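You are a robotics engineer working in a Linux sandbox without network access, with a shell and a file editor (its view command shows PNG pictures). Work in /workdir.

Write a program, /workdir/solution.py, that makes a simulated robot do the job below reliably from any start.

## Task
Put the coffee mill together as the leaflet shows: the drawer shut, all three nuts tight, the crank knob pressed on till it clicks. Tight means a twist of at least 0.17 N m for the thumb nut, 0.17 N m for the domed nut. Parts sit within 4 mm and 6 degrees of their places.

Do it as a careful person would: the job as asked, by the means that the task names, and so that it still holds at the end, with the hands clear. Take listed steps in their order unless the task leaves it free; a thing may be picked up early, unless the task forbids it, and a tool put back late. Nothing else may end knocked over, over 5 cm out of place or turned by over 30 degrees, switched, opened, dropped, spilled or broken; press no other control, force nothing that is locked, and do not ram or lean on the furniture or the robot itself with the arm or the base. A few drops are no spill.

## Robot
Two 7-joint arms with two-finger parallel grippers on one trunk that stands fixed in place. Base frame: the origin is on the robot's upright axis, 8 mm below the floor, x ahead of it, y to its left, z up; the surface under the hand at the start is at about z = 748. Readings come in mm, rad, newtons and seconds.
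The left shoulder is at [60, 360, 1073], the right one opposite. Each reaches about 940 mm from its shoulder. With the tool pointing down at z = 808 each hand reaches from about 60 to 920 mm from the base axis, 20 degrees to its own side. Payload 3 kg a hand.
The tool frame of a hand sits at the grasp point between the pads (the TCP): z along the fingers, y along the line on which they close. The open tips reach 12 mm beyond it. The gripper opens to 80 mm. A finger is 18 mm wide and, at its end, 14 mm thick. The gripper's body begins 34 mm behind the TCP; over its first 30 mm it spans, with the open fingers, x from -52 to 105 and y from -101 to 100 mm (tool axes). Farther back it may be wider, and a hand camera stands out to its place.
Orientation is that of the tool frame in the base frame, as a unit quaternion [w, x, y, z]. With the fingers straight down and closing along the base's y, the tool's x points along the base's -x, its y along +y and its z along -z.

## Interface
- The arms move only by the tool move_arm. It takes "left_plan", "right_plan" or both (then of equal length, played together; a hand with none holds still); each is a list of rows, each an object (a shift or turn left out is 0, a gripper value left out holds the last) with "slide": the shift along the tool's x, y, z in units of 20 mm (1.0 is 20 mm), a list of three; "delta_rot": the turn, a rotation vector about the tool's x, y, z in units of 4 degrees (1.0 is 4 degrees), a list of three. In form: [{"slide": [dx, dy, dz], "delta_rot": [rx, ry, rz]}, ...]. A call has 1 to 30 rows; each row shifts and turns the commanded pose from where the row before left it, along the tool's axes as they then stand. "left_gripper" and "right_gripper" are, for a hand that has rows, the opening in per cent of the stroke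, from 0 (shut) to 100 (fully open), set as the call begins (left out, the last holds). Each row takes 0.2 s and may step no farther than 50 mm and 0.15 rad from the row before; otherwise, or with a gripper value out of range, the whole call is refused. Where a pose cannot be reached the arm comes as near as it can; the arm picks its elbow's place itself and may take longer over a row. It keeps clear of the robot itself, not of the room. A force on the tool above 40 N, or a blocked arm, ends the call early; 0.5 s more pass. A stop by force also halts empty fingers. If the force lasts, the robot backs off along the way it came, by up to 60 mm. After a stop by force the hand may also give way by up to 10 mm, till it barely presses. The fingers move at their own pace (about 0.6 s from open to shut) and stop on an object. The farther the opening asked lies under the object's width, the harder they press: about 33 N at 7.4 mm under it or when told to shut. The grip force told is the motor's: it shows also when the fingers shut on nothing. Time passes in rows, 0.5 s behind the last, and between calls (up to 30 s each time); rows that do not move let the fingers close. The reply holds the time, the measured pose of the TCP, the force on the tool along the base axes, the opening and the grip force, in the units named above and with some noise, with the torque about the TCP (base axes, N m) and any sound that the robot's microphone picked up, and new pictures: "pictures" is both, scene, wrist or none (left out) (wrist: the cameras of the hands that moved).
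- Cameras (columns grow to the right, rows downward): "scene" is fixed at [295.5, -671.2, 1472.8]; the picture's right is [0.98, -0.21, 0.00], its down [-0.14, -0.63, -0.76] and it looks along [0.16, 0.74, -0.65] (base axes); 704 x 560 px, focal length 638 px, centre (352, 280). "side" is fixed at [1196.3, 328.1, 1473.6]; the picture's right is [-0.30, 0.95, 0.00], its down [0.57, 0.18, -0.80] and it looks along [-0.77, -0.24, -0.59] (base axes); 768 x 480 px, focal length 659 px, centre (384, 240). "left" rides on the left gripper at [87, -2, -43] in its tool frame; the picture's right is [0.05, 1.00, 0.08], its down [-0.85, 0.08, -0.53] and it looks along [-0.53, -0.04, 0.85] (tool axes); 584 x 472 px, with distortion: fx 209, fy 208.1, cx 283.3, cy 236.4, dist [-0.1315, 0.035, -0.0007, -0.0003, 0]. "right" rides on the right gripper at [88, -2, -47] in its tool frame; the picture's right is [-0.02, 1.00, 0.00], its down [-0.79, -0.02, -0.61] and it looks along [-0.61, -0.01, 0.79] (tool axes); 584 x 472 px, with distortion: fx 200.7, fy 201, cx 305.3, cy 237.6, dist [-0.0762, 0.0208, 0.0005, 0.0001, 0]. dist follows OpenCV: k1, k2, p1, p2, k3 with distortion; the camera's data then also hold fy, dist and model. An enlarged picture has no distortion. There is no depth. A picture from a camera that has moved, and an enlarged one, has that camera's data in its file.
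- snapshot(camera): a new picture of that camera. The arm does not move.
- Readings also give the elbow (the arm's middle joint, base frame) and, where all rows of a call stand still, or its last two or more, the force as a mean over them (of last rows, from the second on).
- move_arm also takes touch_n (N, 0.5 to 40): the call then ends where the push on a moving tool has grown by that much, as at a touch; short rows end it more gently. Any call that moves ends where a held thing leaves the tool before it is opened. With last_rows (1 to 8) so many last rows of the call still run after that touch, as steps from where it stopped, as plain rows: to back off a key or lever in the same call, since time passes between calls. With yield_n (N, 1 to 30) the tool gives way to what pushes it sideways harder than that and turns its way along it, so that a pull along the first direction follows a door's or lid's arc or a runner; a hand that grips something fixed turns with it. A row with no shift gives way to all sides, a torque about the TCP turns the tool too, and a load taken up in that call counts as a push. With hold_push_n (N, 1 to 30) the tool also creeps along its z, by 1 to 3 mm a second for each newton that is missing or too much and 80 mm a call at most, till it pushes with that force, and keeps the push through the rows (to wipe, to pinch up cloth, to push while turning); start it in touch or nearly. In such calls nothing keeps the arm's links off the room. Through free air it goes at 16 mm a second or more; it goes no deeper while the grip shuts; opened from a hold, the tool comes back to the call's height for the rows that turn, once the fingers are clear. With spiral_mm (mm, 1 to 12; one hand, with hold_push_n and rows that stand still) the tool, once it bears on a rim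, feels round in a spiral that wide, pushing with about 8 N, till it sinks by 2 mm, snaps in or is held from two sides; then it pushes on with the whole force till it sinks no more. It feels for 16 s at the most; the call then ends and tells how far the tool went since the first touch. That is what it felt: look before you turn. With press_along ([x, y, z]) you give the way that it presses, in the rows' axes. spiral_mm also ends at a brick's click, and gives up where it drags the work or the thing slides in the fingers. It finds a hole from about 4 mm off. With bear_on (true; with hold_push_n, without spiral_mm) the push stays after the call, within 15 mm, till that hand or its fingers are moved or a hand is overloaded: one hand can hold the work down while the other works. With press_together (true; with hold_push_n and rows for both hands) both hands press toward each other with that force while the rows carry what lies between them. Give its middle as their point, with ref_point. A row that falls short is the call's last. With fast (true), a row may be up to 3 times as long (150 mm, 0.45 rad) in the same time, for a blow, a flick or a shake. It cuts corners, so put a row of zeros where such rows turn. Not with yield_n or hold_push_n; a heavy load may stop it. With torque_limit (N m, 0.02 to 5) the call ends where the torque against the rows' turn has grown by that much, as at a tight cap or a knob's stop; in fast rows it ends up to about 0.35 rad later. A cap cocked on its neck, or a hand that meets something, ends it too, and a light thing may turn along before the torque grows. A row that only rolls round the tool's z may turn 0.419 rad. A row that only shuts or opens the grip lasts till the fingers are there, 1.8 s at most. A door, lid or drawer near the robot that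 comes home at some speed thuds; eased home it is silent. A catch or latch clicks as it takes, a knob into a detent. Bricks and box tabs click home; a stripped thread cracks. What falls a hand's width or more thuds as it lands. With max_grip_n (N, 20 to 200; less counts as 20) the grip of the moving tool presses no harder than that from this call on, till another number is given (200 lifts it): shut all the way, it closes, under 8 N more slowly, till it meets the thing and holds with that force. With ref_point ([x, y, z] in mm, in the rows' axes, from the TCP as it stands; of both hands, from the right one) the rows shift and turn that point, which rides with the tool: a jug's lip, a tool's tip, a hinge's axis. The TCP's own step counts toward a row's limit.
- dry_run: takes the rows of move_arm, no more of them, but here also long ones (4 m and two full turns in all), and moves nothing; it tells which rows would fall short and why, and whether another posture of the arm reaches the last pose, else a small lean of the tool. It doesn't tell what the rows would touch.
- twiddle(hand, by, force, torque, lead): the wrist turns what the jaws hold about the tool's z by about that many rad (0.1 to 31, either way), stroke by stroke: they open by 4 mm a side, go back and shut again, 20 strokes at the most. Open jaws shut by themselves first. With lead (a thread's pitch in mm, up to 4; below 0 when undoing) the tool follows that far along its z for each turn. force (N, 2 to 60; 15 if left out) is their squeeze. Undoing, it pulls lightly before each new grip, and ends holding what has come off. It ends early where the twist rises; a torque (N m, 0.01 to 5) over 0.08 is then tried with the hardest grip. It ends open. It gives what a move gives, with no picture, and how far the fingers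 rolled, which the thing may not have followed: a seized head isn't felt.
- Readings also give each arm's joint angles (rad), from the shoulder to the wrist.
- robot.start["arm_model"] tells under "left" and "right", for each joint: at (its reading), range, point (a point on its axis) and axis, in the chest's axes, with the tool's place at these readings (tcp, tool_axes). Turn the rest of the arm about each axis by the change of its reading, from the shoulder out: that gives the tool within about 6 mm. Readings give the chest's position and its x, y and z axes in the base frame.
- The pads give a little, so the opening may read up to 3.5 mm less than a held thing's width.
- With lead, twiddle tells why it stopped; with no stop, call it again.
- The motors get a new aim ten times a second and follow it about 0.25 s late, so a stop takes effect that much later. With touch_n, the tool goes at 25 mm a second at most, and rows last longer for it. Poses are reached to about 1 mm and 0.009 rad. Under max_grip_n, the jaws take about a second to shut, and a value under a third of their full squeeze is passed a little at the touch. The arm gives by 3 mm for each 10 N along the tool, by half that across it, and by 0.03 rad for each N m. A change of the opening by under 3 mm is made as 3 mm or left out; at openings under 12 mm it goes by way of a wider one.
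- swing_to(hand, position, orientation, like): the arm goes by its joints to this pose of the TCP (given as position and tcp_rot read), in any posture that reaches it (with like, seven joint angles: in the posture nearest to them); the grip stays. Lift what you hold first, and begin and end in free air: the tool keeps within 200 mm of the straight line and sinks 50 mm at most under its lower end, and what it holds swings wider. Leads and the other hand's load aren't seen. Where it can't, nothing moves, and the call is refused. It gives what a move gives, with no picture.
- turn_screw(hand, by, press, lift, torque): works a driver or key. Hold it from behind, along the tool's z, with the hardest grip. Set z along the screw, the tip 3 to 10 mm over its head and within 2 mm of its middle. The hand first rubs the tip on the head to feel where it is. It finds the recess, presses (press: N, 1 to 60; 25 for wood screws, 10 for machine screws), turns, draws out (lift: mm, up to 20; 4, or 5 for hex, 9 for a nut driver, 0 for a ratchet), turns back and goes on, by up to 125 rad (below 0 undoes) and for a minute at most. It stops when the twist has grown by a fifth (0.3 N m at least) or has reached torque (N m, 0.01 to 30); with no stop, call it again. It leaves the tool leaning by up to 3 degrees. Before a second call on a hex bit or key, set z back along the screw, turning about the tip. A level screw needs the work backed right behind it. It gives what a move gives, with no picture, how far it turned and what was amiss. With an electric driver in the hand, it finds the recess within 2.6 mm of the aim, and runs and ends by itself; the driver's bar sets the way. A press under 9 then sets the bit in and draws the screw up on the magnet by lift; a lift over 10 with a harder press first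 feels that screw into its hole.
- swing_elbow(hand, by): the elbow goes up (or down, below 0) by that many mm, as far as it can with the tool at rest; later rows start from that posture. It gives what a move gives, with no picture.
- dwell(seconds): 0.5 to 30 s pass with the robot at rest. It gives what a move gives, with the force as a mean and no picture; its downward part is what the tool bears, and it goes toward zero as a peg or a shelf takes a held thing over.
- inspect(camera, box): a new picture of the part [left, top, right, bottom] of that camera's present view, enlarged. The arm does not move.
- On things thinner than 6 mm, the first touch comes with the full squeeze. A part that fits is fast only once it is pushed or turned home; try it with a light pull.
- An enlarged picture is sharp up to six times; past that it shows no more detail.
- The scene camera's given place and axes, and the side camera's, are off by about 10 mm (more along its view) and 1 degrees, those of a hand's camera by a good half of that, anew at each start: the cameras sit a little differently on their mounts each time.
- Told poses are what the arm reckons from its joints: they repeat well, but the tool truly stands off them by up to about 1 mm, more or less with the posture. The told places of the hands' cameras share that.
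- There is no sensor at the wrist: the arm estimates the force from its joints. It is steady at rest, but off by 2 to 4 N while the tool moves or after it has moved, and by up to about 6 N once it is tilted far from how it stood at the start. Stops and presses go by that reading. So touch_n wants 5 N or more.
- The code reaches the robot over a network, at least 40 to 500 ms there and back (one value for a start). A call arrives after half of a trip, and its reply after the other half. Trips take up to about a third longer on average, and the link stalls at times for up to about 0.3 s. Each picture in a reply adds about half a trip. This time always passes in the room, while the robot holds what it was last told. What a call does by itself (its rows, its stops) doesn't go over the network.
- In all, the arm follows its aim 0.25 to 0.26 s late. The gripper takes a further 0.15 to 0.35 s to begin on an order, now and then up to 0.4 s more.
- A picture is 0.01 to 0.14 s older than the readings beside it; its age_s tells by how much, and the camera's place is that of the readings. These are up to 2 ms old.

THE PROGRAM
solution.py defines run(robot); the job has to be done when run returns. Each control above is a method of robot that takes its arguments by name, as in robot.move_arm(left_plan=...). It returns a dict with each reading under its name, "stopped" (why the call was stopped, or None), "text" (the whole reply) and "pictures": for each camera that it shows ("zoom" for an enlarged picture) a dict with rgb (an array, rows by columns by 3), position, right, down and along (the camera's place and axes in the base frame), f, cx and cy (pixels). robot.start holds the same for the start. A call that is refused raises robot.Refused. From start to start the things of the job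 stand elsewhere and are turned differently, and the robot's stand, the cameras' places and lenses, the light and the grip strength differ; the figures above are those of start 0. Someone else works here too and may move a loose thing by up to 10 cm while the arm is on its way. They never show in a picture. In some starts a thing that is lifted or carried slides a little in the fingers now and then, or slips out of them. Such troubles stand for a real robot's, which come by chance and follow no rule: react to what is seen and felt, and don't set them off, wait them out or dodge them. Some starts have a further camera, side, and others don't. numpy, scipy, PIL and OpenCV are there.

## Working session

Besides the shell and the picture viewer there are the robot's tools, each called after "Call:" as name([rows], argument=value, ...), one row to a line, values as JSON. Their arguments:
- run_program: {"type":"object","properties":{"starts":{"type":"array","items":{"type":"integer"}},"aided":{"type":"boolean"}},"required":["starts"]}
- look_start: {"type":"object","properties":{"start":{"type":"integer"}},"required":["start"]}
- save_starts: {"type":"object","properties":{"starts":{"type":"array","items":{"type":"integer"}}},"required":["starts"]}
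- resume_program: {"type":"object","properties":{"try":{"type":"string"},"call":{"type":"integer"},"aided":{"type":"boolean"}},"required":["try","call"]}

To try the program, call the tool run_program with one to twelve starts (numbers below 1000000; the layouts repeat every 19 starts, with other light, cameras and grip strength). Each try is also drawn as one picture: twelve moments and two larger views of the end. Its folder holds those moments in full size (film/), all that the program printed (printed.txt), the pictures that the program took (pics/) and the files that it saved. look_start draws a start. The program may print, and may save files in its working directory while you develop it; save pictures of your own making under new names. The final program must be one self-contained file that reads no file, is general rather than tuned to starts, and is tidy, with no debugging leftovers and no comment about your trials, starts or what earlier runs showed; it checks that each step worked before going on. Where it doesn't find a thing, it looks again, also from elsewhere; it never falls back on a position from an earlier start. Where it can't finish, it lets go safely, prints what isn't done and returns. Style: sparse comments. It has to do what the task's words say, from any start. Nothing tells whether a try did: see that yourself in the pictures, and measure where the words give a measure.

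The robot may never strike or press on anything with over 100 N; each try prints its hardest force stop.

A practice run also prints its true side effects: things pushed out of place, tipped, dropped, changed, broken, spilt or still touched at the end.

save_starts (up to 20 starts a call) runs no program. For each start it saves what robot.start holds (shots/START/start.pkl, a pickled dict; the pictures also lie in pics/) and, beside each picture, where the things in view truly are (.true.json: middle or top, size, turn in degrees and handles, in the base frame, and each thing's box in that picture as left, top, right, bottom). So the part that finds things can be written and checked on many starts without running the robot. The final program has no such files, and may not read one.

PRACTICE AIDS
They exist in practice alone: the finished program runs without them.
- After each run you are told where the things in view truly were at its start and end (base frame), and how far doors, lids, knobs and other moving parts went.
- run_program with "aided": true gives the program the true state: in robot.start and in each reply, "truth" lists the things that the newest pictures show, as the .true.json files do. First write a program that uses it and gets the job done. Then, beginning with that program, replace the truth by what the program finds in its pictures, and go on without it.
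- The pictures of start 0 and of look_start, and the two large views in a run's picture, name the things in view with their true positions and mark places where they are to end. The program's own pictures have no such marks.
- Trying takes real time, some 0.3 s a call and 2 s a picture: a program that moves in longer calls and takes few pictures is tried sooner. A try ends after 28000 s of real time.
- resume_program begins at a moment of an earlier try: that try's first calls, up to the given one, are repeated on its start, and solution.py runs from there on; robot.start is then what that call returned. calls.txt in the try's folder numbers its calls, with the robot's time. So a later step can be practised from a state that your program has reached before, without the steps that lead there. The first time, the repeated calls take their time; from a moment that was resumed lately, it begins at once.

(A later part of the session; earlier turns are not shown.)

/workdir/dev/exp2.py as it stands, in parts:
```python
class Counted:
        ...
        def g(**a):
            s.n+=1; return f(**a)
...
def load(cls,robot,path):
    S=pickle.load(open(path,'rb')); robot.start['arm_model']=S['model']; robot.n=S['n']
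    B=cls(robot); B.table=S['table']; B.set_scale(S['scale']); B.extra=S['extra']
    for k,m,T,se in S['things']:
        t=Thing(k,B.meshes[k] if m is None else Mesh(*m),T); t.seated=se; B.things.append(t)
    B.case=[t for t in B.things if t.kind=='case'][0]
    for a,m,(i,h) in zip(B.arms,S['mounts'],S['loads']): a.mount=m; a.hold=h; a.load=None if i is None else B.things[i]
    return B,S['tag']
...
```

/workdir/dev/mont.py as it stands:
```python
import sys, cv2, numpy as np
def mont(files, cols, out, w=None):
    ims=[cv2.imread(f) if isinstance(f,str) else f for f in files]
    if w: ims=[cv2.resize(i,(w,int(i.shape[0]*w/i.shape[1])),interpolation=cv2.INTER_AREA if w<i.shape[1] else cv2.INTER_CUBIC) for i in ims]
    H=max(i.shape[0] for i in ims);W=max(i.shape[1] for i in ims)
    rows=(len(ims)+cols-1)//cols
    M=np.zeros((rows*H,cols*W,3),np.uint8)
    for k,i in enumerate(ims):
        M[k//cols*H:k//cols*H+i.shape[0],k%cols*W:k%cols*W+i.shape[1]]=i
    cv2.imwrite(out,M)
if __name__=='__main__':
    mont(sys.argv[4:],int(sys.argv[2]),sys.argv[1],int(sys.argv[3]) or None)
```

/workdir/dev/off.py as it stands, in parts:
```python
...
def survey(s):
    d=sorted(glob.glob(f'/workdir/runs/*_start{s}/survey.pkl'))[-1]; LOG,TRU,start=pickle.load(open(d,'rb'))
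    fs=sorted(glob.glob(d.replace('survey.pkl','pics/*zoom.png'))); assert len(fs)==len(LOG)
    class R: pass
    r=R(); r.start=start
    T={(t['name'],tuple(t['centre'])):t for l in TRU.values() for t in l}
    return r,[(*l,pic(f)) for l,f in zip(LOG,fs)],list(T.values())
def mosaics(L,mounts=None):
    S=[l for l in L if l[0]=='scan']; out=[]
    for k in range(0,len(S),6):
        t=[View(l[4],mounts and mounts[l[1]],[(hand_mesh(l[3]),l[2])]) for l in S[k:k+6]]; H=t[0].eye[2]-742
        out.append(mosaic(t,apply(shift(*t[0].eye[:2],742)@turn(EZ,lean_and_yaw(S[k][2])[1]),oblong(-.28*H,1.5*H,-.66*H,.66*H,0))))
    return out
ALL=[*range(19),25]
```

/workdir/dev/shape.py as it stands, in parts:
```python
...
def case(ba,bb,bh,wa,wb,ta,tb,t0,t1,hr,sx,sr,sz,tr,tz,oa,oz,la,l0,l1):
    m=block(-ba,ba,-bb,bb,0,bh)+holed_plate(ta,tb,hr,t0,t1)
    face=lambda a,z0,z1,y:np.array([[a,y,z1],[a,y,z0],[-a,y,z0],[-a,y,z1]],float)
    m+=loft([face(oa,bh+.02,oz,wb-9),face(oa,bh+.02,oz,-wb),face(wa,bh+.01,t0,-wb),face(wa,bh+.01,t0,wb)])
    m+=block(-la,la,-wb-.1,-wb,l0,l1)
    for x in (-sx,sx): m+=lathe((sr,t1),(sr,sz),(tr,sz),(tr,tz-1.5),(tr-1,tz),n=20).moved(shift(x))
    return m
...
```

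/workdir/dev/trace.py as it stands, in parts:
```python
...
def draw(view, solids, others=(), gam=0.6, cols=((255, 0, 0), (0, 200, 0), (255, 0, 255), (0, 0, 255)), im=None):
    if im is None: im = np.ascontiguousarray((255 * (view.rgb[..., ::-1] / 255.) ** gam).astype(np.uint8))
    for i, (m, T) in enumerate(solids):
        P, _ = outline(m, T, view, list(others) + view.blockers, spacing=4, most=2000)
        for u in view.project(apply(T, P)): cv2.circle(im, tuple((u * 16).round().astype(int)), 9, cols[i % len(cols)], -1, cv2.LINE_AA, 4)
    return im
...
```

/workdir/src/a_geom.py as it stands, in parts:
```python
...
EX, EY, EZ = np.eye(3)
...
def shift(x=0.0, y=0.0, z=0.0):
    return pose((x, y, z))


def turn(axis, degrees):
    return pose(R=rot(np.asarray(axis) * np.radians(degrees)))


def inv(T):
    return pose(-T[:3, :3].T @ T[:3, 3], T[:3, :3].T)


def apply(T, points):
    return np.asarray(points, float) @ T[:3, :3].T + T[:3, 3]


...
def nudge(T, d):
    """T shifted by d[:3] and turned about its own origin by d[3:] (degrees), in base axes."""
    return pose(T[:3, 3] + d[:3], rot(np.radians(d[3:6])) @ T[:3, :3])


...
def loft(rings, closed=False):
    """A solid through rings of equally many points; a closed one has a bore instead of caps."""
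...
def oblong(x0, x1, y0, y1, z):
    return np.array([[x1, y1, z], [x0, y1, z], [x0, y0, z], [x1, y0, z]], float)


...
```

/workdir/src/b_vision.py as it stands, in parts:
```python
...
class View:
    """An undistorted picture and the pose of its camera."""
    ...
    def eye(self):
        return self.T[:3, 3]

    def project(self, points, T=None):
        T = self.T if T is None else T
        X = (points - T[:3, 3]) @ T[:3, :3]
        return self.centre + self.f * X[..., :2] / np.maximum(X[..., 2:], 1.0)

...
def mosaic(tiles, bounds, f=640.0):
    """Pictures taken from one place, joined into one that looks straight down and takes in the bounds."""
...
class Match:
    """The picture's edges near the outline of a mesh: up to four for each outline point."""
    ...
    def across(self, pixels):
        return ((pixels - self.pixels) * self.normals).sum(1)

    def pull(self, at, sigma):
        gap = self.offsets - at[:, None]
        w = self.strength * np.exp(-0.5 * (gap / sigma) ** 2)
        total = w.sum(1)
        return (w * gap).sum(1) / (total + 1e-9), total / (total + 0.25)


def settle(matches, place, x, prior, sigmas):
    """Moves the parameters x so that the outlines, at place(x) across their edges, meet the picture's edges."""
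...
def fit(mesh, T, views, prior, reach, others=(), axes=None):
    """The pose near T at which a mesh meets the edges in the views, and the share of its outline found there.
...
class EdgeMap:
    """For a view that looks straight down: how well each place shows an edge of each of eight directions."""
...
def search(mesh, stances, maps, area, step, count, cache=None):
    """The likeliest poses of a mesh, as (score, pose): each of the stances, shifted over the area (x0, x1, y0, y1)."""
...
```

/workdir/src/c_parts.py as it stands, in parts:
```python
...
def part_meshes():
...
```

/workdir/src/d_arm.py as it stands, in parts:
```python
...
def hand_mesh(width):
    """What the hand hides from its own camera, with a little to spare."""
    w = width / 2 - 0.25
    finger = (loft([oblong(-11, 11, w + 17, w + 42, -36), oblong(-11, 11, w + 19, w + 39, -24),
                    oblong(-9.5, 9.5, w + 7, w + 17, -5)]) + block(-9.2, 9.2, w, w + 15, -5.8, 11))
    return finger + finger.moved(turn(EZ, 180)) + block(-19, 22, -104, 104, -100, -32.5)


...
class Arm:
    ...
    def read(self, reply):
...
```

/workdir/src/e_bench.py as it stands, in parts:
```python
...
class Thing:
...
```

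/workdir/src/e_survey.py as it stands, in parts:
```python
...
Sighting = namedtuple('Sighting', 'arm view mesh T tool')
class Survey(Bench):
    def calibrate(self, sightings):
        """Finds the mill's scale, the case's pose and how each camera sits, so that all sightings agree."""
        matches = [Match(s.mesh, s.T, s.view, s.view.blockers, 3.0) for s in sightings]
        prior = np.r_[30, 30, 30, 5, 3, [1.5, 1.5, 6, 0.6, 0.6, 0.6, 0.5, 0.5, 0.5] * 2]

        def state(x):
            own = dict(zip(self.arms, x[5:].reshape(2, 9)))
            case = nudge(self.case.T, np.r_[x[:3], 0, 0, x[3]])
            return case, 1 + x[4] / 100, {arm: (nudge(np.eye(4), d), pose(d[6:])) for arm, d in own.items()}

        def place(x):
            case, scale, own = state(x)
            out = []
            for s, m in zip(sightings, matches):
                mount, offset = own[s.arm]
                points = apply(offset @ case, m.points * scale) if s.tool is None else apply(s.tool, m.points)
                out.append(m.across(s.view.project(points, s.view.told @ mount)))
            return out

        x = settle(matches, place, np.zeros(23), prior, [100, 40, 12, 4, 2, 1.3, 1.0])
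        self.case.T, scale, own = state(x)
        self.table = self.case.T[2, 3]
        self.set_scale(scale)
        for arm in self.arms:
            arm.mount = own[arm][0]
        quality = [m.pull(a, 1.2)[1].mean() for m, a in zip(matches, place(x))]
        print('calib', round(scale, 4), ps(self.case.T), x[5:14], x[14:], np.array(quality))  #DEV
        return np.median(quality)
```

View /workdir/v/a.png

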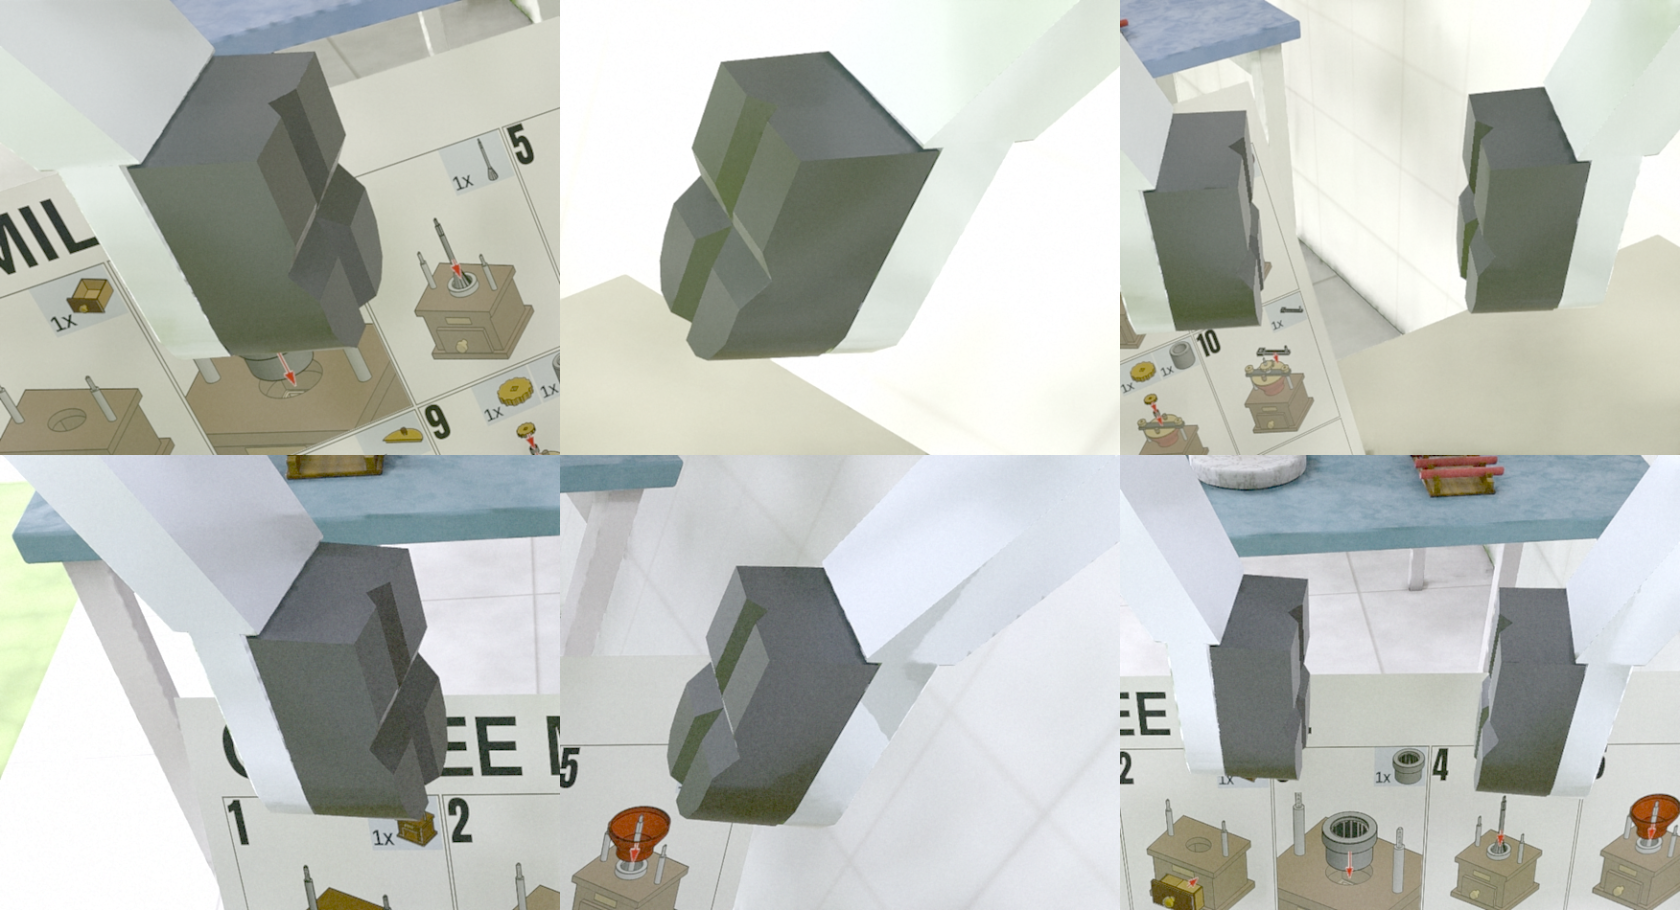

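```bash
cd /workdir && python3 - <<'E'
s=open('src/e_survey.py').read()
s=s.replace("prior = np.r_[30, 30, 30, 5, 3, [1.5, 1.5, 6, 0.6, 0.6, 0.6, 0.5, 0.5, 0.5] * 2]","prior = np.r_[30, 30, PZ, 5, 3, [4, 4, 9, 0.8, 0.8, 0.8, 0.5, 0.5, 0.5] * 2]")
open('src/e_survey.py','w').write(s)
E
cat > dev/t.py <<'E'
exec(open('/workdir/dev/off.py').read())
mesh=part_meshes()['case']; cache={}; PZ=.01
for s in ALL[int(sys.argv[1])::2]:
    r,L,TRU=survey(s); V=mosaics(L)[:3]; t0=time.time(); B=Survey(r); AR={a.side:a for a in B.arms}
    c=[t for t in TRU if 'case' in t['name']][0]
    T=shift(*c['centre'][:2],741)@turn(EZ,c['yaw'])
    S=[]; Q=[]
    for l in L:
        if l[0]=='case':
            v=View(l[4],None,[(hand_mesh(l[3]),l[2])])
            m=mosaic([v],apply(T,oblong(-170,170,-170,170,0)),450); o=shift(-T[0,3],-T[1,3])@T
            _,T1=search(mesh,[o@shift(z=z) for z in(-12,0,12)],[EdgeMap(m)],(T[0,3]-80,T[0,3],T[1,3]-80,T[1,3]),3,1,cache)[0]
            T1,q=fit(mesh,T1,[v],[5,5,10,.5,.5,3],4); Q.append(q); S.append(Sighting(AR[l[1]],v,mesh,T1,None))
    T[2,3]=c['foot_top_z'][0]
    B.case=Thing('case',mesh,T); print(s,c['centre'],c['foot_top_z'],np.array(Q)); 
    B.calibrate(S)
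    pickle.dump((B.case.T,B.scale,{a.side:a.mount for a in B.arms},[x.T for x in S]),open(f'/workdir/dev/cal_{s}.pkl','wb'))
E
(python3 dev/t.py 0 > v/o0.txt 2>&1 & python3 dev/t.py 1 > v/o1.txt 2>&1; wait); cat v/o0.txt v/o1.txt | cut -c1-260
```

```text
0 [518.0, 129.0, 829.0] [748.0, 910.0] [0.74 0.74 0.73 0.75 0.75 0.73 0.75 0.74]
calib 0.9982 [517.68 129.21 748.  ] yaw -87.4 tilt 0.0 [-0.14 -0.17 -6.29 -0.3   0.32  0.26  0.11  0.08 -0.01] [-1.29 -3.9  -3.05 -0.64 -0.13 -0.07 -0.11 -0.08  0.03] [0.73 0.72 0.72 0.75 0.73 0.73 0.72 0.73]
2 [587.0, 279.0, 817.0] [733.0, 902.0] [0.75 0.74 0.74 0.74 0.69 0.68 0.72 0.69]
calib 1.0392 [586.78 279.2  733.  ] yaw 16.5 tilt 0.0 [-6.   -1.27 10.62 -0.12 -0.03 -0.1  -0.01  0.08  0.04] [-0.63  5.83  6.25 -0.14  0.27 -0.01  0.01 -0.08 -0.03] [0.72 0.68 0.7  0.71 0.66 0.64 0.7  0.68]
4 [639.0, 319.0, 833.0] [749.0, 918.0] [0.74 0.74 0.68 0.75 0.62 0.62 0.66 0.64]
calib 1.0423 [639.26 318.42 749.  ] yaw 2.9 tilt 0.0 [ 1.05 -3.52 -6.43  0.24 -0.16 -0.3  -0.07 -0.09  0.03] [-3.79 -0.69 -1.1   0.02  0.03  0.49  0.07  0.09  0.02] [0.7  0.72 0.65 0.72 0.58 0.61 0.63 0.62]
6 [712.0, 102.0, 817.0] [733.0, 902.0] [0.7  0.73 0.7  0.73 0.72 0.69 0.72 0.72]
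calib 1.0434 [712.79 102.01 733.  ] yaw 135.6 tilt 0.0 [ 3.41 -3.76 -2.75  0.91  0.15 -0.13  0.21  0.2   0.02] [ 0.15  2.56 -1.61  0.49 -0.45 -0.37 -0.21 -0.2  -0.05] [0.61 0.65 0.63 0.66 0.67 0.65 0.62 0.66]
8 [712.0, 65.0, 814.0] [732.0, 896.0] [0.73 0.72 0.71 0.74 0.71 0.71 0.75 0.71]
calib 1.0153 [712.36  65.89 732.  ] yaw 97.3 tilt 0.0 [ -3.21  -0.09 -12.09  -0.18  -0.09  -0.06   0.11   0.41  -0.03] [ 0.47  3.8   3.95  0.12  0.63 -0.06 -0.11 -0.41 -0.03] [0.63 0.66 0.64 0.66 0.63 0.63 0.67 0.63]
10 [610.0, 307.0, 818.0] [739.0, 897.0] [0.75 0.68 0.75 0.75 0.66 0.65 0.65 0.62]
calib 0.9771 [610.14 308.17 739.  ] yaw -95.9 tilt 0.0 [ 5.53  2.56  4.33  0.29 -0.14  0.21 -0.25 -0.27 -0.01] [-1.78  3.16  5.07  0.4  -0.04 -0.62  0.25  0.27  0.01] [0.64 0.57 0.62 0.61 0.56 0.6  0.58 0.61]
12 [550.0, 185.0, 831.0] [750.0, 913.0] [0.74 0.73 0.73 0.74 0.7  0.71 0.74 0.76]
calib 1.0069 [549.54 185.13 750.  ] yaw -86.5 tilt 0.0 [ 1.81  2.45 12.61  0.12 -0.39 -0.1   0.21  0.02  0.02] [ 0.81  1.92  4.32 -0.18 -0.18 -0.03 -0.21 -0.02 -0.  ] [0.68 0.69 0.65 0.72 0.65 0.67 0.69 0.73]
14 [628.0, 105.0, 817.0] [733.0, 902.0] [0.72 0.73 0.72 0.73 0.74 0.68 0.69 0.73]
calib 1.0396 [628.34 104.91 733.  ] yaw 38.7 tilt 0.0 [-2.31 -8.24  9.52 -0.01  0.81  0.74 -0.04 -0.06  0.09] [-0.77 -6.6  -8.39 -0.08  0.06  0.16  0.04  0.06  0.02] [0.72 0.72 0.73 0.71 0.74 0.7  0.67 0.73]
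16 [620.0, 184.0, 817.0] [735.0, 899.0] [0.73 0.73 0.71 0.74 0.7  0.71 0.74 0.7 ]
calib 1.0082 [619.02 183.   735.  ] yaw -75.4 tilt 0.0 [-4.33 -3.11 -2.61 -0.18  0.48 -0.37 -0.22  0.34  0.02] [-1.67 -3.43  9.22 -0.27  0.98 -0.46  0.22 -0.34  0.06] [0.54 0.51 0.53 0.58 0.53 0.53 0.6  0.57]
18 [558.0, -43.0, 823.0] [744.0, 903.0] [0.75 0.74 0.74 0.74 0.73 0.75 0.73 0.75]
calib 0.9811 [558.73 -43.02 744.  ] yaw -99.6 tilt 0.0 [ 0.65 -1.63  1.62 -0.57  0.22  0.25  0.04  0.21  0.02] [-0.69 -0.61  3.83 -0.19  0.58  0.45 -0.04 -0.21  0.01] [0.65 0.65 0.67 0.65 0.66 0.67 0.63 0.63]
1 [610.0, 125.0, 822.0] [743.0, 900.0] [0.75 0.75 0.73 0.75 0.68 0.7  0.7  0.69]
calib 0.9701 [610.47 124.78 743.  ] yaw -95.0 tilt 0.0 [-3.39 -0.04  3.16  0.39  0.14 -0.36 -0.05 -0.06  0.02] [  4.12  -5.05 -12.57  -0.12  -1.15  -0.38   0.05   0.06   0.02] [0.74 0.73 0.72 0.74 0.68 0.63 0.71 0.69]
3 [460.0, 325.0, 813.0] [733.0, 894.0] [0.76 0.74 0.74 0.75 0.67 0.67 0.69 0.7 ]
calib 0.9916 [459.71 324.79 733.  ] yaw -102.2 tilt 0.0 [ 4.17 -0.08 -0.55 -0.05 -0.26  0.2   0.05 -0.5  -0.  ] [ 4.82 -0.99 13.91  0.03 -0.24  0.27 -0.05  0.5   0.02] [0.74 0.74 0.76 0.76 0.69 0.66 0.7  0.7 ]
5 [557.0, 62.0, 819.0] [735.0, 904.0] [0.75 0.75 0.75 0.74 0.74 0.73 0.65 0.73]
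calib 1.0445 [556.35  61.5  735.  ] yaw 22.1 tilt 0.0 [-1.72  2.14 -6.53  0.03 -0.06 -0.03 -0.24  0.21 -0.04] [ 1.53 -3.68 10.16 -0.13  0.16 -0.02  0.24 -0.21  0.06] [0.7  0.7  0.72 0.68 0.67 0.68 0.6  0.7 ]
7 [615.0, 67.0, 816.0] [736.0, 897.0] [0.69 0.74 0.72 0.73 0.74 0.74 0.74 0.73]
calib 0.9959 [615.14  67.38 736.  ] yaw 160.6 tilt 0.0 [-1.83 -0.72 -9.32 -0.21 -0.17  0.44  0.58 -0.36 -0.02] [-1.65 -5.77 -6.27 -0.39 -0.09  0.31 -0.58  0.36  0.03] [0.69 0.72 0.72 0.71 0.7  0.71 0.74 0.71]
9 [640.0, -16.0, 833.0] [750.0, 915.0] [0.73 0.7  0.74 0.74 0.74 0.74 0.69 0.74]
calib 1.021 [639.63 -15.29 750.  ] yaw -47.2 tilt 0.0 [ 5.23 -1.28  6.86 -0.41 -0.74 -0.3   0.33  0.14  0.03] [  0.42  -5.57 -14.65   0.37  -0.5   -0.69  -0.33  -0.14   0.01] [0.65 0.65 0.69 0.69 0.69 0.62 0.63 0.67]
11 [608.0, 129.0, 822.0] [738.0, 907.0] [0.73 0.73 0.75 0.72 0.7  0.72 0.74 0.72]
calib 1.0434 [607.12 128.33 738.  ] yaw -64.9 tilt 0.0 [ 0.26 -4.45  7.34 -0.3   0.28 -0.64 -0.46  0.18  0.06] [-0.46 -3.58  1.14 -0.23  0.06 -0.42  0.46 -0.18  0.04] [0.58 0.58 0.65 0.57 0.62 0.56 0.65 0.56]
13 [672.0, 345.0, 823.0] [742.0, 903.0] [0.73 0.72 0.73 0.73 0.64 0.64 0.69 0.62]
calib 0.9888 [672.02 345.04 742.  ] yaw -177.2 tilt 0.0 [ 0.81  1.67  2.54 -0.16  0.24 -0.17  0.12  0.19 -0.  ] [ 0.85  2.32 -6.75 -0.37  0.03 -0.46 -0.12 -0.19 -0.03] [0.74 0.73 0.74 0.75 0.64 0.65 0.7  0.62]
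15 [535.0, 180.0, 818.0] [739.0, 896.0] [0.73 0.72 0.72 0.71 0.71 0.69 0.72 0.7 ]
calib 0.9739 [535.03 180.17 739.  ] yaw -65.8 tilt 0.0 [-0.86  2.5   0.32  0.13  0.06 -0.47 -0.06  0.08 -0.02] [ 1.22 -6.91 -0.2   0.22  0.05  0.33  0.06 -0.08  0.07] [0.74 0.74 0.74 0.72 0.72 0.71 0.74 0.7 ]
17 [483.0, 63.0, 832.0] [748.0, 916.0] [0.74 0.68 0.75 0.75 0.68 0.75 0.74 0.74]
calib 1.0315 [483.    62.99 748.  ] yaw -108.0 tilt 0.0 [-0.39 -4.03 -6.35 -0.19 -0.13 -0.05 -0.14  0.39  0.03] [ 3.31 -3.59 -8.38  0.07  0.28 -0.23  0.14 -0.39  0.01] [0.76 0.69 0.76 0.76 0.7  0.76 0.76 0.76]
25 [712.0, 102.0, 817.0] [733.0, 902.0] [0.74 0.74 0.73 0.75 0.73 0.71 0.72 0.73]
calib 1.0395 [711.36 102.16 733.  ] yaw 135.3 tilt 0.0 [ 1.4   1.63 -5.01  0.21  0.09  0.2  -0.   -0.09 -0.02] [ 0.37  2.86 -5.7   0.48 -0.26 -0.02  0.    0.09 -0.04] [0.69 0.72 0.69 0.71 0.7  0.69 0.67 0.72]
```

```bash
cd /workdir && cat > dev/t2.py <<'E'
exec(open('/workdir/dev/off.py').read())
mesh=part_meshes()['case']
for s in (16,11,10,6,8,18):
  r,L,TRU=survey(s); B=Survey(r); AR={a.side:a for a in B.arms}
  T,sc,M,TS=pickle.load(open(f'/workdir/dev/cal_{s}.pkl','rb'))
  S=[Sighting(AR[l[1]],View(l[4],None,[(hand_mesh(l[3]),l[2])]),mesh,t,None) for l,t in zip([l for l in L if l[0]=='case'],TS)]
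  matches=[Match(x.mesh,x.T,x.view,x.view.blockers,3.0) for x in S]
  for pr,pf in ((1e-3,1e-3),(.15,1e-3),(1e-3,1.),(.15,1)):
    prior=np.r_[30,30,.01,5,3,[4,4,9,.8,.8,.8,.5,.5,.5,pr,pr,pr,pf]*2]
    def place(x):
        case=nudge(T,np.r_[x[:3],0,0,x[3]]); own=dict(zip(B.arms,x[5:].reshape(2,13))); out=[]
        for z,m in zip(S,matches):
            d=own[z.arm]; P=apply(nudge(case,d[6:12]),m.points*(1+x[4]/100))
            u=z.view.project(P,z.view.told@nudge(np.eye(4),d)); out.append(m.across(z.view.centre+(u-z.view.centre)*(1+d[12]/100)))
        return out
    x=settle(matches,place,np.zeros(31),prior,[100,40,12,4,2,1.3,1])
    print(s,pr,pf,x[4:5],x[11:18],x[24:],np.array([m.pull(a,1.2)[1].mean() for m,a in zip(matches,place(x))]))
E
python3 dev/t2.py
```

```text
16 0.001 0.001 [0.82] [-0.22  0.34  0.02 -0.    0.   -0.   -0.  ] [ 0.22 -0.34  0.06 -0.    0.    0.    0.  ] [0.74 0.74 0.73 0.76 0.71 0.72 0.74 0.72]
16 0.15 0.001 [0.76] [-0.19  0.36  0.02 -0.05  0.04 -0.03 -0.  ] [ 0.19 -0.36  0.06 -0.07  0.03  0.03  0.  ] [0.74 0.74 0.73 0.76 0.71 0.72 0.75 0.72]
16 0.001 1.0 [0.85] [-0.25  0.31  0.03 -0.    0.   -0.   -0.54] [ 0.25 -0.31  0.06 -0.    0.    0.    0.15] [0.74 0.74 0.73 0.76 0.71 0.72 0.74 0.72]
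16 0.15 1 [0.78] [-0.22  0.33  0.03 -0.06  0.03 -0.03 -0.52] [ 0.22 -0.33  0.06 -0.07  0.03  0.03  0.18] [0.74 0.74 0.74 0.76 0.71 0.72 0.75 0.72]
11 0.001 0.001 [4.34] [-0.46  0.18  0.06  0.    0.   -0.   -0.  ] [ 0.46 -0.18  0.04 -0.    0.    0.    0.  ] [0.76 0.74 0.76 0.75 0.71 0.72 0.75 0.73]
11 0.15 0.001 [4.3] [-0.45  0.23  0.06  0.06  0.05 -0.02 -0.  ] [ 0.45 -0.23  0.04 -0.    0.04  0.02  0.  ] [0.76 0.74 0.76 0.75 0.72 0.72 0.75 0.73]
11 0.001 1.0 [4.4] [-0.47  0.17  0.06  0.    0.   -0.   -0.33] [ 0.47 -0.17  0.04 -0.    0.    0.    0.02] [0.76 0.74 0.76 0.75 0.71 0.72 0.75 0.73]
11 0.15 1 [4.34] [-0.46  0.21  0.06  0.06  0.04 -0.02 -0.3 ] [ 0.46 -0.21  0.04 -0.    0.04  0.02  0.06] [0.76 0.74 0.76 0.75 0.72 0.72 0.75 0.73]
10 0.001 0.001 [-2.29] [-0.25 -0.27 -0.01  0.    0.    0.   -0.  ] [ 0.25  0.27  0.01  0.    0.   -0.    0.  ] [0.77 0.7  0.77 0.77 0.68 0.65 0.66 0.64]
10 0.15 0.001 [-2.3] [-0.21 -0.24 -0.01  0.01  0.01  0.02 -0.  ] [ 0.21  0.24  0.   -0.    0.09 -0.02  0.  ] [0.77 0.7  0.77 0.77 0.68 0.65 0.66 0.64]
10 0.001 1.0 [-2.27] [-0.26 -0.3  -0.01  0.    0.    0.   -0.3 ] [ 0.26  0.3   0.   -0.    0.   -0.    0.11] [0.77 0.7  0.77 0.77 0.68 0.65 0.66 0.64]
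10 0.15 1 [-2.27] [-0.23 -0.25 -0.01  0.01  0.01  0.02 -0.3 ] [ 0.23  0.25  0.   -0.01  0.09 -0.02  0.12] [0.77 0.7  0.77 0.77 0.68 0.65 0.66 0.64]
6 0.001 0.001 [4.34] [ 0.21  0.19  0.02 -0.   -0.   -0.   -0.  ] [-0.21 -0.19 -0.05  0.   -0.    0.   -0.  ] [0.72 0.75 0.72 0.75 0.73 0.71 0.73 0.74]
6 0.15 0.001 [4.38] [ 0.18  0.17  0.02 -0.01 -0.02 -0.   -0.  ] [-0.18 -0.17 -0.05  0.   -0.06  0.   -0.  ] [0.72 0.75 0.72 0.75 0.73 0.71 0.73 0.74]
6 0.001 1.0 [4.45] [ 0.19  0.18  0.02 -0.   -0.   -0.   -0.75] [-0.19 -0.18 -0.05  0.   -0.    0.   -0.14] [0.72 0.75 0.72 0.75 0.74 0.71 0.73 0.74]
6 0.15 1 [4.52] [ 0.15  0.14  0.02 -0.   -0.04 -0.   -0.8 ] [-0.15 -0.14 -0.05  0.01 -0.07  0.   -0.19] [0.72 0.75 0.72 0.75 0.74 0.71 0.73 0.74]
8 0.001 0.001 [1.53] [ 0.11  0.41 -0.03  0.    0.   -0.   -0.  ] [-0.11 -0.41 -0.03 -0.   -0.    0.    0.  ] [0.75 0.73 0.73 0.76 0.73 0.73 0.76 0.73]
8 0.15 0.001 [1.54] [ 0.07  0.41 -0.03  0.06  0.03 -0.03 -0.  ] [-0.07 -0.41 -0.03 -0.04 -0.08  0.03  0.  ] [0.75 0.73 0.73 0.76 0.73 0.73 0.76 0.73]
8 0.001 1.0 [1.59] [ 0.07  0.38 -0.02  0.    0.   -0.   -0.55] [-0.07 -0.38 -0.04 -0.   -0.    0.    0.14] [0.75 0.73 0.73 0.76 0.73 0.73 0.76 0.73]
8 0.15 1 [1.62] [ 0.03  0.38 -0.03  0.05  0.02 -0.03 -0.55] [-0.03 -0.38 -0.03 -0.04 -0.09  0.03  0.14] [0.75 0.73 0.73 0.76 0.73 0.73 0.76 0.73]
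18 0.001 0.001 [-1.89] [ 0.04  0.21  0.02 -0.   -0.    0.   -0.  ] [-0.04 -0.21  0.01  0.   -0.   -0.   -0.  ] [0.75 0.77 0.76 0.76 0.76 0.76 0.75 0.76]
18 0.15 0.001 [-1.81] [-0.    0.16  0.02 -0.06 -0.12  0.   -0.  ] [ 0.   -0.16  0.01 -0.   -0.16 -0.   -0.  ] [0.76 0.77 0.76 0.76 0.77 0.77 0.76 0.77]
18 0.001 1.0 [-1.84] [ 0.03  0.21  0.02 -0.   -0.    0.   -0.36] [-0.03 -0.21  0.01  0.   -0.   -0.   -0.05] [0.75 0.77 0.76 0.76 0.77 0.76 0.76 0.76]
18 0.15 1 [-1.7] [ 0.    0.15  0.02 -0.06 -0.14  0.   -0.55] [-0.   -0.15  0.01 -0.   -0.16 -0.   -0.09] [0.76 0.77 0.76 0.76 0.77 0.77 0.76 0.77]
```

```bash
cd /workdir && cat > dev/t2.py <<'E'
exec(open('/workdir/dev/off.py').read())
def pads(width,a=8.7,top=-5.3,z1=6,b=7.4,z2=9.8,c=4,tip=12,t=9.4,e=0,xo=0):
    w=width/2+e
    def ring(y): return np.array([[x+xo,y,z] for x,z in [(a,top),(-a,top),(-a,z1),(-b,z2),(-c,tip),(c,tip),(b,z2),(a,z1)]],float)
    return loft([ring(w),ring(w+t)])+loft([ring(-w-t),ring(-w)])
par=dict(a=8.7,top=-5.3,z1=6,b=7.4,z2=9.8,c=4,t=9.4,e=0)
names=list(par); G=[]
for s in ALL:
  r,L,TRU=survey(s)
  T,sc,M,TS=pickle.load(open(f'/workdir/dev/cal_{s}.pkl','rb'))
  for l in L:
    if l[0] in('pad','pad2'):
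        v=View(l[4],M[l[1]]); T1,q=fit(pads(l[3]),l[2],[v],[.5,.5,1,0,0,0],1.5); G.append((s,l[1],v,l[3],l[2],T1,q))
        print(s,l[1],l[3],(inv(l[2])@T1)[:3,3],round(q,2),end=' | ' if l[0]=='pad' else '\n')
mont([np.ascontiguousarray(draw(g[2],[(pads(g[3]),g[5])])[::-1,::-1]) for g in G[6:9]+G[24:27]],3,'/workdir/v/a.png',560)
E
python3 dev/t2.py
```

```text
0 left 80.0 [ 0.15 -0.04  0.88] 0.51 | 0 left 80.0 [0.49 0.48 0.68] 0.52 | 0 left 24.1 [ 0.06 -0.02  0.75] 0.59
0 right 80.0 [ 0.96 -0.27  0.5 ] 0.5 | 0 right 80.0 [0.61 0.44 0.8 ] 0.5 | 0 right 23.8 [0.31 0.16 0.76] 0.58
1 left 80.0 [ 0.35 -0.45 -0.05] 0.5 | 1 left 80.0 [ 0.71  0.23 -0.22] 0.49 | 1 left 24.4 [-0.19 -0.15  0.16] 0.57
1 right 80.0 [ 0.85  0.28 -0.22] 0.52 | 1 right 80.0 [0.4  0.64 0.02] 0.48 | 1 right 23.9 [0.12 0.51 0.1 ] 0.58
2 left 80.0 [ 0.67 -0.38  0.9 ] 0.52 | 2 left 80.0 [1.15 0.32 0.84] 0.48 | 2 left 23.8 [ 0.44 -0.21  0.94] 0.57
2 right 80.0 [0.62 0.14 0.06] 0.5 | 2 right 80.0 [0.26 0.99 0.18] 0.52 | 2 right 23.9 [-0.05  0.71  0.35] 0.58
3 left 80.1 [ 0.38 -0.26  0.32] 0.57 | 3 left 80.1 [0.56 0.76 0.33] 0.51 | 3 left 23.6 [-0.18  0.07  0.69] 0.6
3 right 80.1 [ 0.82 -0.56 -0.19] 0.48 | 3 right 80.1 [ 0.65  0.26 -0.12] 0.49 | 3 right 24.5 [ 0.24  0.54 -0.27] 0.54
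4 left 79.9 [-0.06 -0.3   0.52] 0.56 | 4 left 79.9 [0.33 0.46 0.25] 0.52 | 4 left 23.8 [-0.85 -0.02  0.4 ] 0.57
4 right 79.9 [ 0.94 -0.3  -0.52] 0.48 | 4 right 79.9 [ 0.59  0.2  -0.29] 0.49 | 4 right 24.4 [ 0.15  0.12 -0.14] 0.55
5 left 80.0 [ 0.6  -0.06 -0.42] 0.52 | 5 left 80.0 [ 0.42  0.55 -0.71] 0.5 | 5 left 24.2 [ 0.15  0.12 -0.41] 0.58
5 right 80.0 [ 0.86 -0.48 -0.79] 0.49 | 5 right 80.0 [ 0.27 -0.04 -0.78] 0.5 | 5 right 23.9 [ 0.16 -0.15 -0.2 ] 0.57
6 left 80.0 [ 0.39  0.04 -0.29] 0.53 | 6 left 80.0 [ 0.22  0.56 -0.55] 0.47 | 6 left 24.4 [-0.34  0.22 -0.23] 0.56
6 right 80.0 [ 0.74  0.07 -1.3 ] 0.51 | 6 right 80.0 [ 0.66  0.85 -0.91] 0.49 | 6 right 23.8 [ 0.06  0.51 -1.25] 0.57
7 left 80.1 [ 0.39 -0.92 -0.74] 0.53 | 7 left 80.1 [ 0.85 -0.18 -0.48] 0.54 | 7 left 24.1 [ 0.06 -0.44 -0.29] 0.58
7 right 80.1 [ 0.77 -0.61 -1.57] 0.51 | 7 right 80.1 [ 0.44 -0.06 -1.35] 0.54 | 7 right 23.4 [ 0.79 -0.14 -1.52] 0.59
8 left 79.9 [ 0.69  0.17 -0.68] 0.49 | 8 left 79.9 [ 0.95  0.4  -1.18] 0.51 | 8 left 24.1 [ 0.36  0.31 -0.75] 0.58
8 right 79.9 [ 1.3  -0.28 -1.01] 0.46 | 8 right 79.9 [ 0.62  0.34 -1.08] 0.45 | 8 right 23.5 [ 0.45  0.12 -0.78] 0.52
9 right 80.2 [ 0.4   0.18 -1.  ] 0.52 | 9 right 80.2 [-0.1   1.08 -0.74] 0.53 | 9 right 23.9 [-0.58  0.52 -0.38] 0.59
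9 left 80.2 [ 0.41 -0.27 -0.69] 0.49 | 9 left 80.2 [ 0.59  0.63 -0.67] 0.47 | 9 left 23.9 [ 0.43  0.18 -0.72] 0.56
10 left 80.0 [ 0.55 -0.09 -0.2 ] 0.5 | 10 left 80.0 [ 0.62  0.65 -0.29] 0.46 | 10 left 23.6 [ 0.34  0.23 -0.26] 0.55
10 right 80.0 [ 0.73 -0.08  0.49] 0.54 | 10 right 80.0 [0.26 0.65 0.62] 0.55 | 10 right 23.6 [0.35 0.44 0.54] 0.61
11 left 80.0 [ 0.16 -0.4  -0.57] 0.51 | 11 left 80.0 [ 0.78  0.07 -1.13] 0.5 | 11 left 24.0 [ 0.14 -0.47 -0.66] 0.56
11 right 80.0 [ 1.27 -0.32 -0.23] 0.52 | 11 right 80.0 [ 0.65  0.41 -0.44] 0.5 | 11 right 24.1 [ 0.35  0.11 -0.24] 0.58
12 left 79.9 [ 0.43 -0.56 -0.34] 0.47 | 12 left 79.9 [ 0.89  0.07 -0.65] 0.5 | 12 left 24.1 [ 0.21 -0.48 -0.22] 0.51
12 right 79.9 [ 1.39 -0.57 -0.77] 0.46 | 12 right 79.9 [ 0.96  0.05 -0.74] 0.47 | 12 right 24.1 [ 0.95 -0.11 -0.65] 0.57
13 left 80.1 [ 0.54 -0.02  0.7 ] 0.5 | 13 left 80.1 [0.91 0.71 0.46] 0.46 | 13 left 23.4 [0.71 0.27 0.52] 0.53
13 right 80.1 [ 0.89 -0.6  -0.41] 0.51 | 13 right 80.1 [ 0.51  0.01 -0.44] 0.51 | 13 right 23.7 [ 0.41 -0.22 -0.3 ] 0.59
14 left 80.1 [ 0.05 -0.14  0.97] 0.52 | 14 left 80.1 [0.56 0.44 0.58] 0.48 | 14 left 24.0 [-0.02  0.33  0.17] 0.59
14 right 80.1 [ 0.95 -0.92  0.23] 0.5 | 14 right 80.1 [ 0.75 -0.16  0.2 ] 0.48 | 14 right 24.0 [ 0.57 -0.38  0.27] 0.58
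15 left 80.1 [ 0.78  0.3  -0.84] 0.49 | 15 left 80.1 [ 0.89  0.71 -1.03] 0.48 | 15 left 23.7 [ 0.54  0.43 -1.03] 0.57
15 right 80.1 [ 1.13 -0.4  -0.38] 0.51 | 15 right 80.1 [1.01 0.37 0.33] 0.48 | 15 right 23.7 [ 0.78  0.03 -0.72] 0.59
16 left 79.9 [ 0.15 -0.89 -0.29] 0.49 | 16 left 79.9 [ 0.52 -0.34 -0.67] 0.49 | 16 left 24.1 [-0.22 -0.96 -0.33] 0.57
16 right 79.9 [ 1.17 -1.25  0.45] 0.46 | 16 right 79.9 [ 0.86 -0.63  0.13] 0.44 | 16 right 23.9 [ 0.46 -1.03  0.34] 0.54
17 left 80.0 [ 0.39 -0.41  1.11] 0.48 | 17 left 80.0 [0.75 0.21 1.24] 0.48 | 17 left 23.6 [-0.07 -0.1   1.27] 0.55
17 right 80.0 [ 0.17 -1.   -0.02] 0.5 | 17 right 80.0 [ 0.08 -0.22  0.71] 0.51 | 17 right 24.4 [-0.51 -0.42  0.71] 0.57
18 right 79.9 [ 0.77 -1.37 -0.18] 0.48 | 18 right 79.9 [ 0.62 -0.75  0.37] 0.5 | 18 right 24.1 [ 0.18 -1.03  0.36] 0.55
18 left 79.9 [ 0.21 -0.7   0.6 ] 0.51 | 18 left 79.9 [0.64 0.03 0.59] 0.5 | 18 left 24.1 [-0.17 -0.13  0.73] 0.58
25 left 80.1 [ 0.32 -0.3   0.21] 0.51 | 25 left 80.1 [0.59 0.45 0.  ] 0.48 | 25 left 23.5 [ 0.18 -0.02 -0.  ] 0.58
25 right 80.1 [0.81 0.47 0.03] 0.53 | 25 right 80.1 [0.18 1.43 0.2 ] 0.55 | 25 right 24.1 [-0.08  1.11  0.47] 0.58
```

View /workdir/v/a.png

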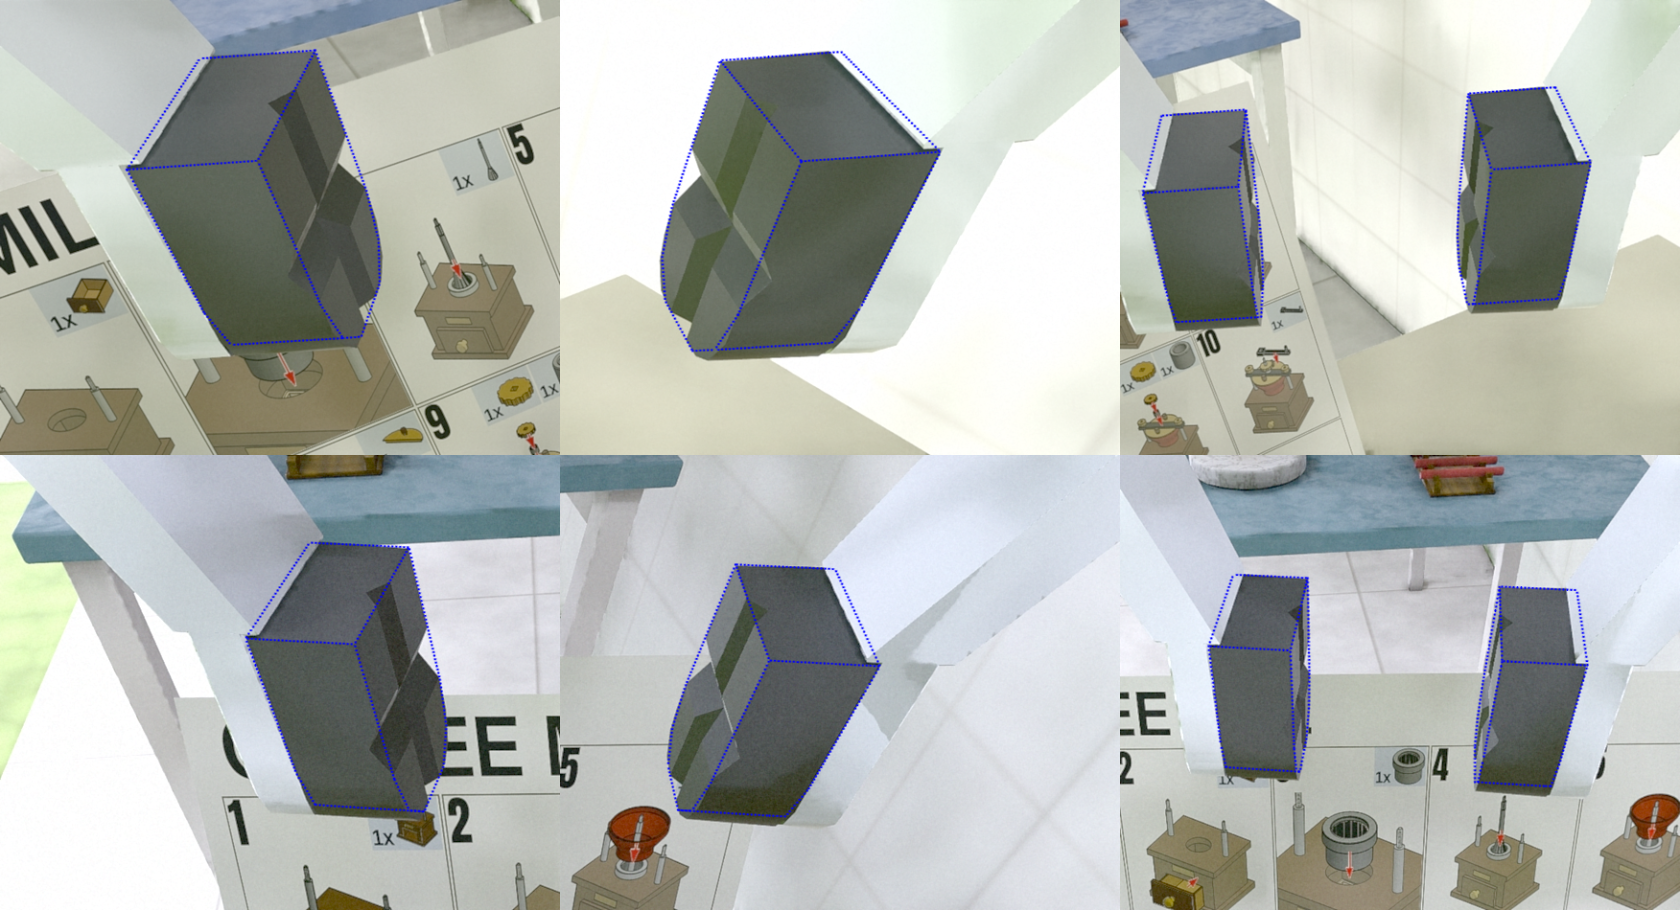

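```bash
cd /workdir && cat > dev/t2.py <<'E'
exec(open('/workdir/dev/off.py').read())
def pads(width,a=8.7,top=-5.3,z1=6,b=7.4,z2=9.8,c=4,tip=12,t=9.4,e=0,xo=0,f=1.0):
    w=width/2+e
    def ring(y): return np.array([[x+xo,y,z] for x,z in [(a,top),(-a,top),(-a,z1),(-b,z2),(-c,tip),(c,tip),(b,z2),(a,z1)]],float)
    return loft([ring(w),ring(w+t)])+loft([ring(-w-t),ring(-w)])
par=dict(a=8.7,top=-5.3,z1=7.5,b=7.6,z2=10.8,c=5,tip=12.2,t=9.3,e=0)
names=list(par); G=[]
for s in ALL[::2]:
  r,L,TRU=survey(s)
  T,sc,M,TS=pickle.load(open(f'/workdir/dev/cal_{s}.pkl','rb'))
  for l in L:
    if l[0] in('pad','pad2'):
        w=80 if l[0]=='pad' else l[3]
        v=View(l[4],M[l[1]]); T1,q=fit(pads(w,**par),l[2],[v],[.5,.5,1,0,0,0],1.5); G.append([v,w,l[2],T1])
ns=len(names); n=len(G)//3
x=np.zeros(ns+5*n); prior=np.r_[[1]*ns,[.5,.5,.7,.5,.4]*n]; prior[names.index('tip')]=.3
def st(x):
    p={k:par[k]+d for k,d in zip(names,x)}; D=x[ns:].reshape(n,5)
    return p,[(pads(g[1]+(i%3==2)*D[i//3,4],**p),g[2]@nudge(np.eye(4),np.r_[D[i//3,:3],0,0,D[i//3,3]])) for i,g in enumerate(G)]
ms=[Match(pads(g[1],**par),g[3],g[0],[],6) for g in G]
def place(x):
    return [a.across(a.view.project(apply(T,m.V[a.source[0][:,0]]*(1-a.source[1])+m.V[a.source[0][:,1]]*a.source[1]))) for a,(m,T) in zip(ms,st(x)[1])]
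x=settle(ms,place,x,prior,[20,6,3])
ms=[Match(m,T,g[0],[],4) for g,(m,T) in zip(G,st(x)[1])]
x=settle(ms,place,x,prior,[2,1.3])
p,SS=st(x); print({k:round(float(v),2) for k,v in p.items()}); print(x[ns:].reshape(n,5).T); print(np.array([a.pull(b,1.2)[1].mean() for a,b in zip(ms,place(x))]).reshape(-1,3).T)
mont([np.ascontiguousarray(draw(G[i][0],[SS[i]])[::-1,::-1]) for i in (6,7,8)],3,'/workdir/v/a.png',560)
E
time python3 dev/t2.py
```

```text
{'a': 8.77, 'top': -5.21, 'z1': 8.52, 'b': 7.72, 'z2': 10.88, 'c': 5.41, 'tip': 12.25, 't': 9.48, 'e': -0.02}
[[-0.23  0.05  0.23 -0.32 -0.82  0.21 -0.23 -0.11  0.37  0.35 -0.13 -0.22 -0.05  0.53 -0.19  0.13 -0.38  0.41 -0.06 -0.37]
 [ 0.09  0.2  -0.13  0.67 -0.02  0.11  0.19  0.38  0.24  0.02  0.2   0.4  -0.45 -0.18  0.24 -0.51 -0.84 -1.09 -0.94 -0.21]
 [ 0.89  0.85  0.99  0.36  0.7  -0.27 -0.33 -1.24 -0.86 -0.86 -0.08  0.76 -1.28 -0.55  0.16  0.4  -0.3   0.38  0.33  0.77]
 [-0.06  0.05  0.11 -0.05 -0.09  0.03 -0.41 -0.46 -0.28 -0.52 -0.08 -0.17 -0.17 -0.23  0.47 -0.13 -0.4  -0.65  0.45  0.47]
 [ 0.11  0.05  0.09  0.07 -0.08 -0.09 -0.05  0.01 -0.05 -0.    0.15  0.21  0.05  0.16  0.02  0.1   0.01 -0.01  0.05  0.07]]
[[0.58 0.62 0.62 0.62 0.63 0.6  0.62 0.6  0.59 0.59 0.6  0.63 0.6  0.58 0.58 0.58 0.59 0.58 0.54 0.57]
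 [0.6  0.6  0.56 0.61 0.61 0.6  0.59 0.58 0.6  0.58 0.59 0.64 0.61 0.58 0.44 0.6  0.6  0.61 0.6  0.61]
 [0.59 0.65 0.62 0.63 0.53 0.62 0.63 0.58 0.64 0.59 0.62 0.63 0.62 0.61 0.61 0.61 0.6  0.61 0.6  0.61]]
real	0m11.018s
user	0m11.844s
sys	0m0.216s
```

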